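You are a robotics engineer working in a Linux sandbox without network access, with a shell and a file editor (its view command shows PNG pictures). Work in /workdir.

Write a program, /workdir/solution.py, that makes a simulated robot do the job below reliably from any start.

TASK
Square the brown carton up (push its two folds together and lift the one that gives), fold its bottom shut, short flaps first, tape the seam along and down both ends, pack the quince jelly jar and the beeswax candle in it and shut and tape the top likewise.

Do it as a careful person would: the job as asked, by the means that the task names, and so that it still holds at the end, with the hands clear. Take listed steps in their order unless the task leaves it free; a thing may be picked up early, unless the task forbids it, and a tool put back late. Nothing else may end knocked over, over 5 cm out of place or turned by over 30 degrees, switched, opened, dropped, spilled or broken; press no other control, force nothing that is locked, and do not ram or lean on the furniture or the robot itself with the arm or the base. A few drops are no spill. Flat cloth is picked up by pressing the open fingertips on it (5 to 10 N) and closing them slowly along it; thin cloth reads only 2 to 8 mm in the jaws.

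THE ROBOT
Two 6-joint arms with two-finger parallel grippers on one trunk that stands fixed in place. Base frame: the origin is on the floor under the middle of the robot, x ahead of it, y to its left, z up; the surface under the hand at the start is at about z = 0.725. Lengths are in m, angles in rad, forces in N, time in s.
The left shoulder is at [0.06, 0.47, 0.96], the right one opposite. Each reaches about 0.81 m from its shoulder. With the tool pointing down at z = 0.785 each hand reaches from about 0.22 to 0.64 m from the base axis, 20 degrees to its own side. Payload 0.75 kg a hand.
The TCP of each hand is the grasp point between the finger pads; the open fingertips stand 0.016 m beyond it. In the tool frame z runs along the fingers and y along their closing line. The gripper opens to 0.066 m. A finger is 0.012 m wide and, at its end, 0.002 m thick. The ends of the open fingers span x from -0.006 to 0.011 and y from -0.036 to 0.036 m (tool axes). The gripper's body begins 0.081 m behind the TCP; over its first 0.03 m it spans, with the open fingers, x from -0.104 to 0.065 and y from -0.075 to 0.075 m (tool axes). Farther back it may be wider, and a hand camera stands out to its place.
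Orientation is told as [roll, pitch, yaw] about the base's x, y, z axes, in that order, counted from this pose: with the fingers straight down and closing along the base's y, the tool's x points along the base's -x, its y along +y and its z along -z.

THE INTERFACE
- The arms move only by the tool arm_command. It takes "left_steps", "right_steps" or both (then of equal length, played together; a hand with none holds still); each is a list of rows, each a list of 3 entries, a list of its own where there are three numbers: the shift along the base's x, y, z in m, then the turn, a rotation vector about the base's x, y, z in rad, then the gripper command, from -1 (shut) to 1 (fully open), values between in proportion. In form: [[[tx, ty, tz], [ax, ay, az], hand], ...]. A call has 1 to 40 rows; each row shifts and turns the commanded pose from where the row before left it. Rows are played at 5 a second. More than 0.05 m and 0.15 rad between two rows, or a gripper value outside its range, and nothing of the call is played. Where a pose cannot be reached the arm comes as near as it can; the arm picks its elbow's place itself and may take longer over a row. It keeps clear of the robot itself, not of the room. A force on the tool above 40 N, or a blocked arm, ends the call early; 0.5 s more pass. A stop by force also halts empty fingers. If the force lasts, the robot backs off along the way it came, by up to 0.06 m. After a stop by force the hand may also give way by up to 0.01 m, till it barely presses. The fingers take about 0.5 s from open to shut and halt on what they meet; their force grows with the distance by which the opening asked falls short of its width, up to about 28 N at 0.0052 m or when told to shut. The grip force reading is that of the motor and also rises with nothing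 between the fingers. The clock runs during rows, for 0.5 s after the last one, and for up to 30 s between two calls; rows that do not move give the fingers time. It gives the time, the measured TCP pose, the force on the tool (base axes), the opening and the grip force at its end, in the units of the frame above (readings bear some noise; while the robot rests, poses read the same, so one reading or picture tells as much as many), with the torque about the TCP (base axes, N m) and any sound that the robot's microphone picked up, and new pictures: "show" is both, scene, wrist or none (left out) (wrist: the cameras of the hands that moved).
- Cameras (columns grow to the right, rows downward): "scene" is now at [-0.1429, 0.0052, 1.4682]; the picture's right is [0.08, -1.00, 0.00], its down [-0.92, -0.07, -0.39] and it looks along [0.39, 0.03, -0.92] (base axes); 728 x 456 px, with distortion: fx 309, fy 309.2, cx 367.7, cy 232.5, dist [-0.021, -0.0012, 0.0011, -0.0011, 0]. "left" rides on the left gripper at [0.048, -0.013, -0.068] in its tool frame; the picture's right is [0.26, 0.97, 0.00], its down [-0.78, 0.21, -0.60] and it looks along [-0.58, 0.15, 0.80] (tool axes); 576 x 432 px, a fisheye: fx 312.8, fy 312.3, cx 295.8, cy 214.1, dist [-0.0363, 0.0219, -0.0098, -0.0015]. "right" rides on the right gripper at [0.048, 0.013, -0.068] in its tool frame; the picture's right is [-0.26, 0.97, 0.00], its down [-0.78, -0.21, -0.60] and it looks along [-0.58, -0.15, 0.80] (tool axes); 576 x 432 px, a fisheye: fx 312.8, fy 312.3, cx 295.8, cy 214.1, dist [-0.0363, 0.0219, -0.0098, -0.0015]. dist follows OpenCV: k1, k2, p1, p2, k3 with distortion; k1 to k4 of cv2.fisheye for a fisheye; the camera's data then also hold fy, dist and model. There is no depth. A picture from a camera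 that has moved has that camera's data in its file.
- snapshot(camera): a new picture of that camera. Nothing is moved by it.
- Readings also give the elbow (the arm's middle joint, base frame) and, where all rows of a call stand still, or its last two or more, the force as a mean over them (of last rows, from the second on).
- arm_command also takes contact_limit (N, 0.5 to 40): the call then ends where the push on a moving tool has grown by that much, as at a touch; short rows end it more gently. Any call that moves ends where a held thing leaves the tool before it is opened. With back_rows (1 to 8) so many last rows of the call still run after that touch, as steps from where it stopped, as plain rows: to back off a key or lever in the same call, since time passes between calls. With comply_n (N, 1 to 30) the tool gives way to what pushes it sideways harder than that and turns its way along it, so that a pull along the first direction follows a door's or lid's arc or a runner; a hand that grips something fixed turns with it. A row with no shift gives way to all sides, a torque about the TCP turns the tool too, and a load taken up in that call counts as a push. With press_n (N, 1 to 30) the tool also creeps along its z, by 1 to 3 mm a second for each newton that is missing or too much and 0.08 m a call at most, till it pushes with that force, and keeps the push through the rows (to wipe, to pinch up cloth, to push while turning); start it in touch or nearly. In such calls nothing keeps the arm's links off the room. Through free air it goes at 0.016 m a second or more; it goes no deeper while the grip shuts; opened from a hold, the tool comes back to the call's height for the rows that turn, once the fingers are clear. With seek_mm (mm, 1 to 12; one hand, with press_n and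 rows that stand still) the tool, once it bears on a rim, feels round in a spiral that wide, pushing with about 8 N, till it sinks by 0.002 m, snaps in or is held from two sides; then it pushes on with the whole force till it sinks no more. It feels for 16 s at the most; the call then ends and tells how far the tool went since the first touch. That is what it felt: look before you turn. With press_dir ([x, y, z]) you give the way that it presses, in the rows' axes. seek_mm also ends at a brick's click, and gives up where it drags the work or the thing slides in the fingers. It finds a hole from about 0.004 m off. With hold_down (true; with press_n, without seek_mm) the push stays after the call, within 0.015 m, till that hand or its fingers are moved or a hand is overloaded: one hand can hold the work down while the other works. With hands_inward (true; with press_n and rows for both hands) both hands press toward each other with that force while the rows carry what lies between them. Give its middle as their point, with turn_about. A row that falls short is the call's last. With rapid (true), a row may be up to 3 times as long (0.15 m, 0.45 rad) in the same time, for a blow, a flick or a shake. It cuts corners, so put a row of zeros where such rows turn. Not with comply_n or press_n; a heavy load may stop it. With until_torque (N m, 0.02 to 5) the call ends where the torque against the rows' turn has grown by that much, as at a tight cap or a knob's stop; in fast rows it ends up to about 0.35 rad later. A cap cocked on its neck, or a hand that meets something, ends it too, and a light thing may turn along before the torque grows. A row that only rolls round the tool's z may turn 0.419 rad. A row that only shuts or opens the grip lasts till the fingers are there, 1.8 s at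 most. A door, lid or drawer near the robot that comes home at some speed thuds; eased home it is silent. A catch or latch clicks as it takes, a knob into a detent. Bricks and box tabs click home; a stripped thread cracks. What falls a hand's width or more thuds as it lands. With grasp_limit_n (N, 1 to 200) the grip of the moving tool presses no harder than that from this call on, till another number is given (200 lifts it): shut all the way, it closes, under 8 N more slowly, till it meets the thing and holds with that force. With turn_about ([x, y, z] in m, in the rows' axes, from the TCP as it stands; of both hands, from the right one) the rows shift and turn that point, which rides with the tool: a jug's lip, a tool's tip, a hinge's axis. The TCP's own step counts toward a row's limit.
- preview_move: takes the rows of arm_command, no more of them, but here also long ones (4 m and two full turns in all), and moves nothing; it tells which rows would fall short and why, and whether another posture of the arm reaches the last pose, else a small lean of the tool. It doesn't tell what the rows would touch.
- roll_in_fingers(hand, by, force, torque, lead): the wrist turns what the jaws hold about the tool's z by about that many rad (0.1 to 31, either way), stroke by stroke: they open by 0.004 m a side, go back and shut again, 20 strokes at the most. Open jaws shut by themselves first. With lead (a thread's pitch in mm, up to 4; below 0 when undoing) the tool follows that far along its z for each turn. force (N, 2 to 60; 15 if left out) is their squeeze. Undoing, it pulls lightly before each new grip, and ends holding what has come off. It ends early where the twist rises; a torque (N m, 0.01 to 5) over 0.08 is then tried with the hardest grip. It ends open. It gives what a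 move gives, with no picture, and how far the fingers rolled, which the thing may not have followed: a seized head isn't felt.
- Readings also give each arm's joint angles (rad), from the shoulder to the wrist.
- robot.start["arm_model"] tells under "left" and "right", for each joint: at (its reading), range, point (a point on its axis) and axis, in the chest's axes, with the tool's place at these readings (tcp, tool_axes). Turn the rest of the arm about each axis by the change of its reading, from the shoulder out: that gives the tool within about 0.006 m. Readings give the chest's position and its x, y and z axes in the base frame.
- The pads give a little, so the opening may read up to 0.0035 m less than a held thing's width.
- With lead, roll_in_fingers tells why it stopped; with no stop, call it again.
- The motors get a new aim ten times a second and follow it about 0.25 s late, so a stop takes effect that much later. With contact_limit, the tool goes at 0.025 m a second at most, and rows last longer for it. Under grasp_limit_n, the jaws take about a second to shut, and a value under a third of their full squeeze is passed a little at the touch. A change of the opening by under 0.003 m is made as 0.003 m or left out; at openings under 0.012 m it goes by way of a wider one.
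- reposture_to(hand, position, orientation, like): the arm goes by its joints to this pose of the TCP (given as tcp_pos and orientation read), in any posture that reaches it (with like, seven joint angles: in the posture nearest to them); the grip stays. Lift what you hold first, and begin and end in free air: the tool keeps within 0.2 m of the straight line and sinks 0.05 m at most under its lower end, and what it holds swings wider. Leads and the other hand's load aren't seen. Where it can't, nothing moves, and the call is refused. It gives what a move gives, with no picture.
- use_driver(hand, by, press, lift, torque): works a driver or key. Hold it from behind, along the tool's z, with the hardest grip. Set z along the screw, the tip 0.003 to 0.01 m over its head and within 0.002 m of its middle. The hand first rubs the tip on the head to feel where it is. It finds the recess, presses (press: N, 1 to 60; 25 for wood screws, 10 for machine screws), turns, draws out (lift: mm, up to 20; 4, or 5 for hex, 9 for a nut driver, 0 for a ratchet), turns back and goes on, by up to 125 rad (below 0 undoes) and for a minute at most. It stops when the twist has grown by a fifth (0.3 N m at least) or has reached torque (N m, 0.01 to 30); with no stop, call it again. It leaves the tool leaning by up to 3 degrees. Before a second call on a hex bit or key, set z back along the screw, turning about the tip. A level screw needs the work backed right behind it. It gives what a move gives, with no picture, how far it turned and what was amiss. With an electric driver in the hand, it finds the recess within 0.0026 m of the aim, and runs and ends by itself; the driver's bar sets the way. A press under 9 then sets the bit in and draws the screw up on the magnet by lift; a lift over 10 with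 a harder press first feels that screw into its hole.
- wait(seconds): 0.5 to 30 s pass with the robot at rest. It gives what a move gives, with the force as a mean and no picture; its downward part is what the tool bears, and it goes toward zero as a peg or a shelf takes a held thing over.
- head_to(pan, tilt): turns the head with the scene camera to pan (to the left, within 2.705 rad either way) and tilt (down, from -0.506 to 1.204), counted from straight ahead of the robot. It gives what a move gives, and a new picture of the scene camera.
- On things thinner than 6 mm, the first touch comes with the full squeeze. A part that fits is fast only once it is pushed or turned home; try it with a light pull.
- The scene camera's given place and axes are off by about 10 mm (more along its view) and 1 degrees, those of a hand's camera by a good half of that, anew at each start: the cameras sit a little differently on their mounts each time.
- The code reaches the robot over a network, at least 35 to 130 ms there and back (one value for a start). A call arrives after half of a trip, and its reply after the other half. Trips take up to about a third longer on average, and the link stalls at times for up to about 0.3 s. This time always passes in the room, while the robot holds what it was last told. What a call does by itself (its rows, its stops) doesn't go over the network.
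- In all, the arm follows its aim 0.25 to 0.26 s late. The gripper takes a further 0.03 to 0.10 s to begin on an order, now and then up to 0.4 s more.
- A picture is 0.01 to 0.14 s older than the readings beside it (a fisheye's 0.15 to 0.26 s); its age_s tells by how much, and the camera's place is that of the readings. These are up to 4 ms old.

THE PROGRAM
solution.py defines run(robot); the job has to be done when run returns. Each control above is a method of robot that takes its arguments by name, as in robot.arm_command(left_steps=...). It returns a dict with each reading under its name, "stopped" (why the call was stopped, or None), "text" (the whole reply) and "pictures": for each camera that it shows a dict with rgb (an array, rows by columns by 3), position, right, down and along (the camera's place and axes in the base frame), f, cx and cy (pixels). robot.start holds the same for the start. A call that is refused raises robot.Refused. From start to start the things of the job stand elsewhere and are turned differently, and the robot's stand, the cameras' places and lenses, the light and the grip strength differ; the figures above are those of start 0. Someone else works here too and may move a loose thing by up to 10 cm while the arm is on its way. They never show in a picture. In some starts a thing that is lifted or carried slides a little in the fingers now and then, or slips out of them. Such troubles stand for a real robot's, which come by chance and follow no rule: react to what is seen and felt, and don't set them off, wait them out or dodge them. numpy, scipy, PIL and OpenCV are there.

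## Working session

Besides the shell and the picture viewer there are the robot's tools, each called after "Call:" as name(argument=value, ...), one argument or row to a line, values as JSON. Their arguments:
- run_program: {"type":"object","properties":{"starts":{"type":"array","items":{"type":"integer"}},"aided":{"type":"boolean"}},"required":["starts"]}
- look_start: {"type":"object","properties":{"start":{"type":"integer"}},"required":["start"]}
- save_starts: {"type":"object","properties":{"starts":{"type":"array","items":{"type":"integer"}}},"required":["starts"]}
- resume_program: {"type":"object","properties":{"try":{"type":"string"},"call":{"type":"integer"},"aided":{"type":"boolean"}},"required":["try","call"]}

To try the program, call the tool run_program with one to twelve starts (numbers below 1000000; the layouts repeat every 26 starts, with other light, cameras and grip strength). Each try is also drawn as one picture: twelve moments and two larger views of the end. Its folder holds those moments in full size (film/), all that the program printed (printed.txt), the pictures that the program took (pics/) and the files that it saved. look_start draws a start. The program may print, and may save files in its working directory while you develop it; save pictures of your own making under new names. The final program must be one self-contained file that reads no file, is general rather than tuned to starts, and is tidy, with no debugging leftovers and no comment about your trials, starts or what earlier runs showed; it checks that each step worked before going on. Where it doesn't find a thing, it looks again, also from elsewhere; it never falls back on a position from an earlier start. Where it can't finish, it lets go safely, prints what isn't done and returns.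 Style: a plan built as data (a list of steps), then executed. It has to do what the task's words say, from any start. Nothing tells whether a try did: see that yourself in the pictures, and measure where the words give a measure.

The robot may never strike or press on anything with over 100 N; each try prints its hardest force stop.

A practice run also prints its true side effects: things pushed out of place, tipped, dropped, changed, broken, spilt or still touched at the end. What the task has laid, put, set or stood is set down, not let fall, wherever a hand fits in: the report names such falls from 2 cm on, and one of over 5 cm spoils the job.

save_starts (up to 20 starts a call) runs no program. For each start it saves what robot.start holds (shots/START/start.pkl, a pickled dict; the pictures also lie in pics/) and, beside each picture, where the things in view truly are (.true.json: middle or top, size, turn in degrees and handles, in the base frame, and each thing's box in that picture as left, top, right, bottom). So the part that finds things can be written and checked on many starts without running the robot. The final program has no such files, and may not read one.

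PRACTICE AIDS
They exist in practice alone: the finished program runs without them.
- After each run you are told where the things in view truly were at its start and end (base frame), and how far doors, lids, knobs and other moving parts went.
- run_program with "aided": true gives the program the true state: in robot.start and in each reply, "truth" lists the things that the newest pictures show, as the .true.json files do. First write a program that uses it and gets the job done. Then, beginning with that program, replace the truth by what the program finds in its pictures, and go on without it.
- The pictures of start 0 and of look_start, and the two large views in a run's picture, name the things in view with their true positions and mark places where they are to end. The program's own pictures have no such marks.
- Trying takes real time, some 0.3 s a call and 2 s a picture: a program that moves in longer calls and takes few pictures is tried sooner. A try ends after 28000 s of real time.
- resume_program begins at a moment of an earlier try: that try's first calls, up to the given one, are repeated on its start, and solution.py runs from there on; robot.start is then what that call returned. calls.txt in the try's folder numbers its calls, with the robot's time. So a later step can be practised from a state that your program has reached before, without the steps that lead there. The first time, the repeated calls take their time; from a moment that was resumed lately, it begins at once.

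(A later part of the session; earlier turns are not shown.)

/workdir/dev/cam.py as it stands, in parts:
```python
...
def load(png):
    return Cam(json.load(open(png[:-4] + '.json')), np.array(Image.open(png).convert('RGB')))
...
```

```bash
cd /workdir; cat dev/gun.py dev/e8.py dev/e2.py dev/mk.sh dev/logwrap.py dev/mock.py dev/cam.py dev/mont.py
```

```text
def rel(b, c='right'):
    b.snap(c, False)
    g = b.T['green tape gun']; p, R = b.pose('right')
    gx = unit(np.array(g['centre']) - g['handles'][0])
    print('      in tool: handle', (np.array(g['handles'][0]) - p) @ R, 'dir', gx @ R, 'tilt', g['tilt'], 'T', b.last['right_ft_torque'], [t for n, t in b.now.items() if 'tape' in n and 'gun' not in n])
    
PSI = rad(42)
def gunpose(roller, s, lam):
    gx = -np.cos(lam) * Z - np.sin(lam) * s; gz = np.cross(Z, s); G = np.column_stack([gx, np.cross(gz, gx), gz])
    return roller + G @ [-.234, .035, -0.003], G @ Ry(-PSI) @ R0
def getgun(b):
    g = b.T['green tape gun']; A = Rz(rad(g['yaw'])); hp = np.array(g['handles'][0]) + A @ [0.012, 0, 0]
    R = A @ R0
    b.free(n=1, right=(hp + 0.15 * Z, R, 0.6))
    b.free(right=(hp + 0.05 * Z, R), v=0.015)
    b.free(right=(hp - 0.007 * Z, R), v=0.015)
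    b.hand('right', -1, 8, grasp_limit_n=12)
    piv = hp + A @ [0.232, 0, -0.029]; p0 = b.aim['right'][0]
    def at(a, t): return piv + A @ Ry(rad(a)) @ A.T @ (p0 - piv), A @ Ry(rad(t)) @ R0
    b.path(right=[at(x, 0) for x in np.linspace(5, 45, 9)], v=0.015)
    b.hand('right', -1, 5, grasp_limit_n=200)
    b.path(right=[at(x, x - 45) for x in np.linspace(50, 65, 4)], v=0.015)
    b.shift('right', 0.07 * Z, v=0.01); rel(b)
def run(robot):
    b = Bot(robot); s = -X
    p0, R0_ = b.pose('right'); p1, R1 = gunpose(np.array([0.50, -0.27, 0.85]), s, rad(10))
    b.wait(3); rel(b)
    for t in np.linspace(0, 1, 9)[1:]:
        b.go(right=(p0 + t * (p1 - p0), rot(t * rvec(R1 @ R0_.T)) @ R0_), w=0.08, quiet=True); rel(b)
    for i in range(3):
        b.shift('right', 0.15 * Y, quiet=True); b.shift('right', -0.15 * Y, quiet=True); rel(b)
def run(robot):
    b = Bot(robot)
    b.note(robot.head_to(pan=0.0, tilt=0.95))
    c = np.array(b.T['brown carton']['centre']); A = Rz(rad(b.T['brown carton']['yaw'])); ex, ey = A[:, 0], A[:, 1]; c[2] = TABLE
    t = rad(30)
    RL = frame(np.sin(t) * ex - np.cos(t) * Z, ey); RR = frame(-np.sin(t) * ex - np.cos(t) * Z, -ey)
    def L(x, z): return c + x * ex + z * Z - RL @ [0, 0, 0.016], RL
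    def R(x, z): return c + x * ex + z * Z - RR @ [0, 0, 0.016], RR
    print(ik('left', *L(-.13, 0)), ik('right', *R(.26, 0)), ik('right', *R(.03, .12)))
    b.free(n=1, left=L(-.125, .15), right=R(.255, .15))
    b.free(left=L(-.125, .03), right=R(.255, .03))
    for h in HANDS:
        b.shift(h, -0.04 * Z, v=0.004, contact_limit=4, tag='touch')
        b.wait(); b.show('rest', h)
    b.snap(); b.snap('left', False); b.snap('right', False)
    b.shift('left', 0.001 * Z + 0.02 * ex, v=0.005); b.shift('right', 0.001 * Z - 0.02 * ex, v=0.005)
    b.snap()
    for i in range(3):
        b.shift('right', -0.005 * ex, v=0.005); b.show('', 'left'); b.snap()
    p0 = b.aim['right'][0]
    for a in (10, 20, 40, 60, 80, 90):
        b.go(right=(p0 + 0.13 * (np.cos(rad(a)) - 1) * ex + 0.13 * np.sin(rad(a)) * Z, RR), v=0.01, tag=f'a{a}'); b.show('', 'left'); b.snap()
    b.shift('right', 0.06 * ex, v=0.01); b.snap()
    b.wait(3); b.snap()
#!/bin/bash
cd /workdir/dev; cat kin.py bot.py "$@" logwrap.py > ../solution.py


import pickle as _pk
_run = run
class _Log:
    def __init__(s, r):
        s._r = r; s.start = r.start; s.Refused = r.Refused; s.log = [('start', {}, s._strip(r.start))]
    def _strip(s, r):
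        r = dict(r); r['pictures'] = {c: {k: (v if k != 'rgb' else int(np.asarray(v, np.int64).sum())) for k, v in p.items()} for c, p in (r.get('pictures') or {}).items()}; return r
    def __getattr__(s, n):
        def f(**kw):
            r = getattr(s._r, n)(**kw); s.log.append((n, kw, s._strip(r))); return r
        return f
def run(robot):
    L = _Log(robot)
    try: _run(L)
    finally:
        if not getattr(robot, 'mock', False) is True: _pk.dump(L.log, open('log.pkl', 'wb'))
"""Kinematic dry run: python3 mock.py RUNDIR CALL  |  python3 mock.py shots/N"""
import sys, pickle, runpy, copy, json, os
sys.path.insert(0, '/workdir/dev')
from kin import *
class Mock:
    mock = True
    class Refused(Exception): pass
    def __init__(s, src, call=None):
        s.truth = {}
        if call is None:
            st = pickle.load(open(src + '/start.pkl', 'rb'))
            for c in ('scene', 'left', 'right'):
                for t in json.load(open(f'{src}/pics/000_{c}.true.json'))['things']: s.truth[t['name']] = t
        else:
            log = pickle.load(open(src + '/log.pkl', 'rb')); st = {}
            for n, kw, r in log[:call + 1 if call >= 0 else None]:
                st.update(r)
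                for t in r.get('truth') or []: s.truth[t['name']] = t
        s.st = st; st['truth'] = list(s.truth.values()); s.start = copy.deepcopy(st); s.n = 0
        s.pose = {h: (np.array(st[h + '_tcp_pos']), rpy2R(st[h + '_orientation'])) for h in SH}
    def reply(s): s.n += 1; s.st['stopped'] = None; s.st['pictures'] = {'scene': None, 'left': None, 'right': None}; r = copy.deepcopy(s.st); r['pictures'] = {c: {} for c in r['pictures']}; return r
    def arm_command(s, **kw):
        for h in SH:
            rows = kw.get(h + '_steps')
            if not rows: continue
            assert len(rows) <= 40
            p, R = s.pose[h]; q = joints(s.st, h); bad = None
            for t, a, g in rows:
                assert np.linalg.norm(t) <= .05 and np.linalg.norm(a) <= .15 and -1 <= g <= 1, (t, a, g)
                p = p + t; R = rot(a) @ R; qs = ik(h, p, R)
                if not qs: bad = ('reach', p); continue
                q1 = min(qs, key=lambda x: np.abs(x - q).sum())
                if margin(q1) < 0 or np.abs(q1 - q).max() > .6: bad = ('limit/jump', np.degrees(q).round(), np.degrees(q1).round())
                q = q1
            if bad: print('!!!!!!', h, bad)
            s.pose[h] = p, R; s.st[h + '_tcp_pos'] = np.round(p, 4).tolist(); s.st[h + '_orientation'] = R2rpy(R).tolist(); s.st[h + '_joint angles'] = np.insert(q, 2, 0).tolist()
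            s.st[h + '_opening'] = round((g + 1) * .033, 4)
        s.st['clock'] = round(s.st['clock'] + .5 + .2 * len(kw.get('left_steps') or kw.get('right_steps')), 1)
        return s.reply()
    def __getattr__(s, n): return lambda **kw: s.reply()
if __name__ == '__main__':
    runpy.run_path('/workdir/solution.py')['run'](Mock(sys.argv[1], int(sys.argv[2]) if len(sys.argv) > 2 else None))
import numpy as np, cv2, json
from kin import *
from PIL import Image
class Cam:
    def __init__(s, d, rgb=None):
        s.rgb = d.get('rgb') if rgb is None else rgb
        s.p = np.array(d['position'], float)
        R = np.column_stack([d['right'], d['down'], d['along']]); u, _, v = np.linalg.svd(R); s.R = u @ v
        s.f = np.array([d['f'], d['fy']]); s.c = np.array([d['cx'], d['cy']]); s.k = np.array(d['dist'], float); s.fish = d['model'] == 'fisheye'
    def moved(s, dp, dr):
        import copy; c = copy.copy(s); c.p = s.p + dp; c.R = rot(dr) @ s.R; return c
    def project(s, P):
        q = (np.asarray(P, float) - s.p) @ s.R; k = s.k
        if s.fish:
            r = np.hypot(q[..., 0], q[..., 1]) + 1e-12; t = np.arctan2(r, q[..., 2]); t2 = t * t
            xy = q[..., :2] * (t * (1 + t2 * (k[0] + t2 * (k[1] + t2 * (k[2] + t2 * k[3])))) / r)[..., None]
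        else:
            x, y = q[..., 0] / q[..., 2], q[..., 1] / q[..., 2]; r2 = x * x + y * y; g = 1 + r2 * (k[0] + r2 * (k[1] + r2 * k[4]))
            xy = np.stack([x * g + 2 * k[2] * x * y + k[3] * (r2 + 2 * x * x), y * g + k[2] * (r2 + 2 * y * y) + 2 * k[3] * x * y], -1)
        return xy * s.f + s.c
    def rays(s, uv):
        uv = np.asarray(uv, float); K = np.array([[s.f[0], 0, s.c[0]], [0, s.f[1], s.c[1]], [0, 0, 1]])
        xy = (cv2.fisheye.undistortPoints(uv.reshape(-1, 1, 2), K, s.k) if s.fish else cv2.undistortPoints(uv.reshape(-1, 1, 2), K, s.k)).reshape(uv.shape)
        d = np.concatenate([xy, np.ones(xy.shape[:-1] + (1,))], -1) @ s.R.T
        return d / np.linalg.norm(d, axis=-1, keepdims=True)
    def on_plane(s, uv, z):
        d = s.rays(uv); return s.p + d * ((z - s.p[2]) / d[..., 2])[..., None]
def load(png):
    return Cam(json.load(open(png[:-4] + '.json')), np.array(Image.open(png).convert('RGB')))
def draw(cam, segs, scale=2, img=None, col=(0, 0, 255)):
    if img is None: img = cv2.resize(cam.rgb, None, fx=scale, fy=scale, interpolation=cv2.INTER_CUBIC)
    for a, b in segs:
        P = np.linspace(a, b, 12)
        if (((P - cam.p) @ cam.R)[:, 2] < 0.005).any(): continue
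        uv = (cam.project(P) + .5) * scale - .5
        cv2.polylines(img, [np.round(uv * 8).astype(np.int32)], False, col, 1, cv2.LINE_AA, 3)
    return img
import sys
from PIL import Image, ImageDraw
def mont(files, cols=3, scale=1.0, out='/workdir/v/a.png', crop=None, rot=False):
    ims=[Image.open(f).convert('RGB') for f in files]
    if rot: ims=[i.rotate(180) if 'scene' not in f else i for i,f in zip(ims,files)]
    if crop: ims=[i.crop(crop) for i in ims]
    ims=[i.resize((int(i.width*scale),int(i.height*scale)),Image.LANCZOS) for i in ims]
    w=max(i.width for i in ims); h=max(i.height for i in ims)
    W=Image.new('RGB',(w*min(cols,len(ims)),h*((len(ims)+cols-1)//cols)))
    for k,(i,f) in enumerate(zip(ims,files)):
        ImageDraw.Draw(i).text((3,3),f.split('/')[-1],fill=(0,255,255))
        W.paste(i,((k%cols)*w,(k//cols)*h))
    W.save(out)
if __name__=='__main__':
    import argparse
    a=argparse.ArgumentParser(); a.add_argument('files',nargs='+'); a.add_argument('-c',type=int,default=3); a.add_argument('-s',type=float,default=1); a.add_argument('-o',default='/workdir/v/a.png'); a.add_argument('-k'); a.add_argument('-r',action='store_true')
    a=a.parse_args(); mont(a.files,a.c,a.s,a.o,tuple(map(int,a.k.split(','))) if a.k else None,a.r)
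```

View /workdir/start0/pics/000_scene.png

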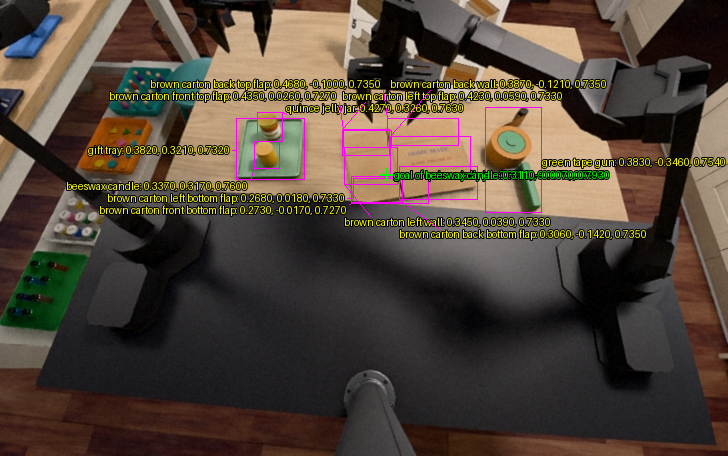

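Call:
resume_program(
  try="runs/013_start5",
  call=12,
  aided=true,
)

```text
start 5: the program ran to its end; ended at 46 s after 27 calls; force stops 0; side effects: none; picture: runs/014_start5/film.png
truly, at the start (base frame, m): brown carton middle [0.341, 0.059, 0.727], turned -75.0 degrees; quince jelly jar middle [0.444, 0.301, 0.763], turned -76.0 degrees; brown carton inside top [0.298, 0.047, 0.793], turned -75.0 degrees; beeswax candle middle [0.356, 0.28, 0.76], turned 14.0 degrees; brown carton back wall middle [0.375, -0.066, 0.735], turned to 178.0 degrees (shut 90.0, open 0.0); brown carton back bottom flap middle [0.294, -0.088, 0.735], turned to 0.0 degrees (shut 90.0, open 0.0); brown carton back top flap middle [0.456, -0.045, 0.735], turned to 0.0 degrees (shut 90.0, open 0.0); brown carton left wall middle [0.332, 0.093, 0.733], turned to 2.0 degrees (shut 90.0, open 0.0); brown carton front bottom flap middle [0.26, 0.037, 0.727], turned to 0.0 degrees (shut 90.0, open 0.0); brown carton left bottom flap middle [0.255, 0.072, 0.733], turned to 0.0 degrees (shut 90.0, open 0.0); brown carton front top flap middle [0.422, 0.081, 0.727], turned to 0.0 degrees (shut 90.0, open 0.0); brown carton left top flap middle [0.409, 0.114, 0.733], turned to 0.0 degrees (shut 90.0, open 0.0); gift tray middle [0.4, 0.29, 0.732], turned -76.0 degrees; green tape gun middle [0.357, -0.372, 0.754], turned -1.0 degrees
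truly, at the end (base frame, m): brown carton middle [0.341, 0.059, 0.727], turned -75.0 degrees; quince jelly jar middle [0.444, 0.301, 0.763], turned -76.0 degrees; brown carton inside top [0.298, 0.047, 0.793], turned -75.0 degrees; beeswax candle middle [0.356, 0.28, 0.76], turned 14.0 degrees; gift tray middle [0.4, 0.29, 0.732], turned -76.0 degrees; green tape gun middle [0.688, -0.289, 0.752], turned -145.0 degrees; brown carton left top flap middle [0.409, 0.114, 0.733], turned to 0.0 degrees (shut 90.0, open 0.0); brown carton back top flap middle [0.456, -0.045, 0.735], turned to 0.0 degrees (shut 90.0, open 0.0); brown carton back wall middle [0.375, -0.066, 0.735], turned to 178.0 degrees (shut 90.0, open 0.0); brown carton left wall middle [0.332, 0.093, 0.733], turned to 2.0 degrees (shut 90.0, open 0.0); brown carton front top flap middle [0.422, 0.081, 0.727], turned to 0.0 degrees (shut 90.0, open 0.0); brown carton back bottom flap middle [0.294, -0.088, 0.735], turned to 0.0 degrees (shut 90.0, open 0.0)
truly, parts that move: brown carton back wall turns from 90 (shut) to 0 (open) degrees: 178 at the start, 178 to 178 on the way, 178 at the end; brown carton back bottom flap turns from 90 (shut) to 0 (open) degrees: 0 at the start, 0 to 0 on the way, 0 at the end; brown carton back top flap turns from 90 (shut) to 0 (open) degrees: 0 at the start, 0 to 0 on the way, 0 at the end; brown carton left wall turns from 90 (shut) to 0 (open) degrees: 2 at the start, 2 to 2 on the way, 2 at the end; brown carton front bottom flap turns from 90 (shut) to 0 (open) degrees: 0 at the start, 0 to 0 on the way, 0 at the end; brown carton left bottom flap turns from 90 (shut) to 0 (open) degrees: 0 at the start, 0 to 0 on the way, 0 at the end; brown carton front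 top flap turns from 90 (shut) to 0 (open) degrees: 0 at the start, 0 to 0 on the way, 0 at the end; brown carton left top flap turns from 90 (shut) to 0 (open) degrees: 0 at the start, 0 to 0 on the way, 0 at the end
      in tool: handle [-0.009 -0.002 -0.007] dir [-0.519  0.163  0.839] tilt 81 T [-0.07, 0.0, 0.02] []
      in tool: handle [-0.009 -0.001 -0.008] dir [-0.521  0.16   0.839] tilt 81 T [-0.09, 0.07, -0.02] []
      in tool: handle [-0.009 -0.001 -0.008] dir [-0.53   0.156  0.833] tilt 83 T [-0.12, 0.04, -0.03] []
      in tool: handle [-0.009 -0.001 -0.008] dir [-0.531  0.143  0.835] tilt 86 T [-0.07, 0.18, 0.04] []
      in tool: handle [-0.01  -0.001 -0.007] dir [-0.533  0.143  0.834] tilt 88 T [-0.08, 0.16, 0.05] []
      in tool: handle [-0.294  0.227  0.223] dir [ 0.243 -0.969 -0.053] tilt 179 T [-0.07, -0.08, -0.03] []
      in tool: handle [-0.288  0.23   0.225] dir [ 0.143 -0.971 -0.191] tilt 176 T [-0.03, 0.0, 0.04] []
      in tool: handle [-0.273  0.227  0.247] dir [ 0.007 -0.949 -0.316] tilt 176 T [-0.02, 0.06, 0.05] []
      in tool: handle [-0.262  0.221  0.268] dir [-0.123 -0.89  -0.44 ] tilt 176 T [-0.01, 0.07, 0.03] []
      in tool: handle [-0.26   0.217  0.269] dir [-0.127 -0.886 -0.447] tilt 176 T [-0.02, -0.06, -0.04] []
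      in tool: handle [-0.259  0.217  0.269] dir [-0.129 -0.886 -0.446] tilt 176 T [-0.04, -0.04, -0.04] []
      in tool: handle [-0.261  0.219  0.271] dir [-0.128 -0.885 -0.448] tilt 176 T [-0.03, -0.08, -0.04] []
```

```bash
cd /workdir; ls runs/014_start5; cat runs/014_start5/calls.txt | cut -c1-200; python3 - <<'E'
import pickle
log=pickle.load(open('runs/014_start5/log.pkl','rb'))
for n,kw,r in log[9:14]:
    print(n, r.get('stopped'), r.get('text','')[:900].replace('\n',' | '))
    print()
E
```

```text
calls.txt
film
film.png
log.pkl
pics
printed.txt
solution.py
1 1.2 s head_to
2 1.2 s snapshot
3 4.4 s arm_command
4 6.5 s arm_command
5 7.3 s arm_command
6 8.7 s arm_command
7 9.4 s arm_command
8 13.0 s arm_command
9 17.1 s arm_command
10 18.7 s arm_command
11 20.8 s arm_command
12 22.8 s arm_command
13 26.3 s wait
14 26.4 s snapshot
15 27.6 s arm_command
16 27.6 s snapshot
17 28.8 s arm_command
18 28.8 s snapshot
19 30.0 s arm_command
20 30.0 s snapshot
21 31.2 s arm_command
22 31.2 s snapshot
23 33.0 s arm_command
24 33.0 s snapshot
25 34.2 s arm_command
26 34.2 s snapshot
27 35.4 s arm_command
28 35.6 s snapshot
29 36.8 s arm_command
30 36.8 s snapshot
31 38.4 s arm_command
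32 40.0 s arm_command
33 40.0 s snapshot
34 41.6 s arm_command
35 43.2 s arm_command
36 43.2 s snapshot
37 44.8 s arm_command
38 46.3 s arm_command
39 46.4 s snapshot
arm_command None clock: 31.2 | left_tcp_pos: [0.3977, 0.4139, 1.0093] | left_orientation: [0.0, 0.012, -0.002] | left_ft_force: [-0.3, 0.1, -0.6] | left_ft_torque: [-0.04, 0.05, -0.03] | left_opening: 0.0661 | left_grasp_force: 0.1 | left_joint angles: [0.164, -0.033, 0.0, 1.78, 0.002, 1.407, 0.162] | left_elbow: [0.1091, 0.462, 1.2621] | right_tcp_pos: [0.4629, -0.329, 1.047] | right_orientation: [0.175, 0.537, -0.688] | right_ft_force: [1.6, 0.4, -3.8] | right_ft_torque: [-0.08, 0.16, 0.05] | right_opening: 0.0218 | right_grasp_force: 23.1 | right_joint angles: [0.11, 0.36, 0.0, 1.223, 0.518, 1.791, 0.899] | right_elbow: [0.2202, -0.452, 1.2199] | right joints allow a turn about the tool's z of: [2.094, -3.84] | chest position: [0.0001, -0.0, 0.96] | chest axes: [[1.0, 0.0, -0.0001], [0.0, 1.0, 0.0], [0.0001, 0.0, 1.0]] | head pan, tilt: [-0.099, 0.901]

snapshot None taken

arm_command stopped in row 3 (right hand): the held thing left the tool; the commanded pose is now the measured one clock: 33.0 | left_tcp_pos: [0.3977, 0.4139, 1.0093] | left_orientation: [0.0, 0.012, -0.002] | left_ft_force: [0.3, -0.3, -0.2] | left_ft_torque: [0.01, 0.02, -0.02] | left_opening: 0.0661 | left_grasp_force: 0.0 | left_joint angles: [0.164, -0.033, 0.0, 1.78, 0.002, 1.407, 0.162] | left_elbow: [0.1091, 0.462, 1.2621] | right_tcp_pos: [0.4736, -0.3124, 1.0586] | right_orientation: [0.211, 0.593, -0.859] | right_ft_force: [-1.9, 0.4, -0.5] | right_ft_torque: [-0.07, -0.08, -0.03] | right_opening: 0.0 | right_grasp_force: 19.1 | right_joint angles: [0.105, 0.339, 0.0, 1.243, 0.613, 1.705, 1.066] | right_elbow: [0.2149, -0.454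, 1.2229] | right joints allow a turn about the tool's z of: [1.92, -4.014] | chest position: [-0.0, -0.0, 0.96] | chest axes: [[1.0, 0.0, 0.0], [0.0, 1.0, 0.0], [0.0, 0.0, 1.0]] | head pan, tilt: [-0.099, 0.901] | stopped in row 3 (right hand): the held thing left the tool; the commanded pose is now the meas

snapshot None taken

arm_command None clock: 34.2 | left_tcp_pos: [0.3977, 0.4139, 1.0093] | left_orientation: [0.0, 0.012, -0.002] | left_ft_force: [-0.4, -0.8, 0.5] | left_ft_torque: [-0.02, 0.06, 0.0] | left_opening: 0.0661 | left_grasp_force: 0.0 | left_joint angles: [0.164, -0.033, 0.0, 1.78, 0.002, 1.407, 0.162] | left_elbow: [0.1091, 0.462, 1.2621] | right_tcp_pos: [0.4796, -0.2974, 1.0574] | right_orientation: [0.23, 0.689, -1.012] | right_ft_force: [3.5, 0.6, 0.6] | right_ft_torque: [-0.03, 0.0, 0.04] | right_opening: 0.0 | right_grasp_force: 18.5 | right_joint angles: [0.098, 0.314, 0.0, 1.321, 0.717, 1.593, 1.176] | right_elbow: [0.209, -0.4549, 1.227] | right joints allow a turn about the tool's z of: [1.745, -4.189] | chest position: [-0.0, -0.0, 0.96] | chest axes: [[1.0, 0.0, 0.0], [0.0, 1.0, 0.0], [0.0, 0.0, 1.0]] | head pan, tilt: [-0.099, 0.901]
```

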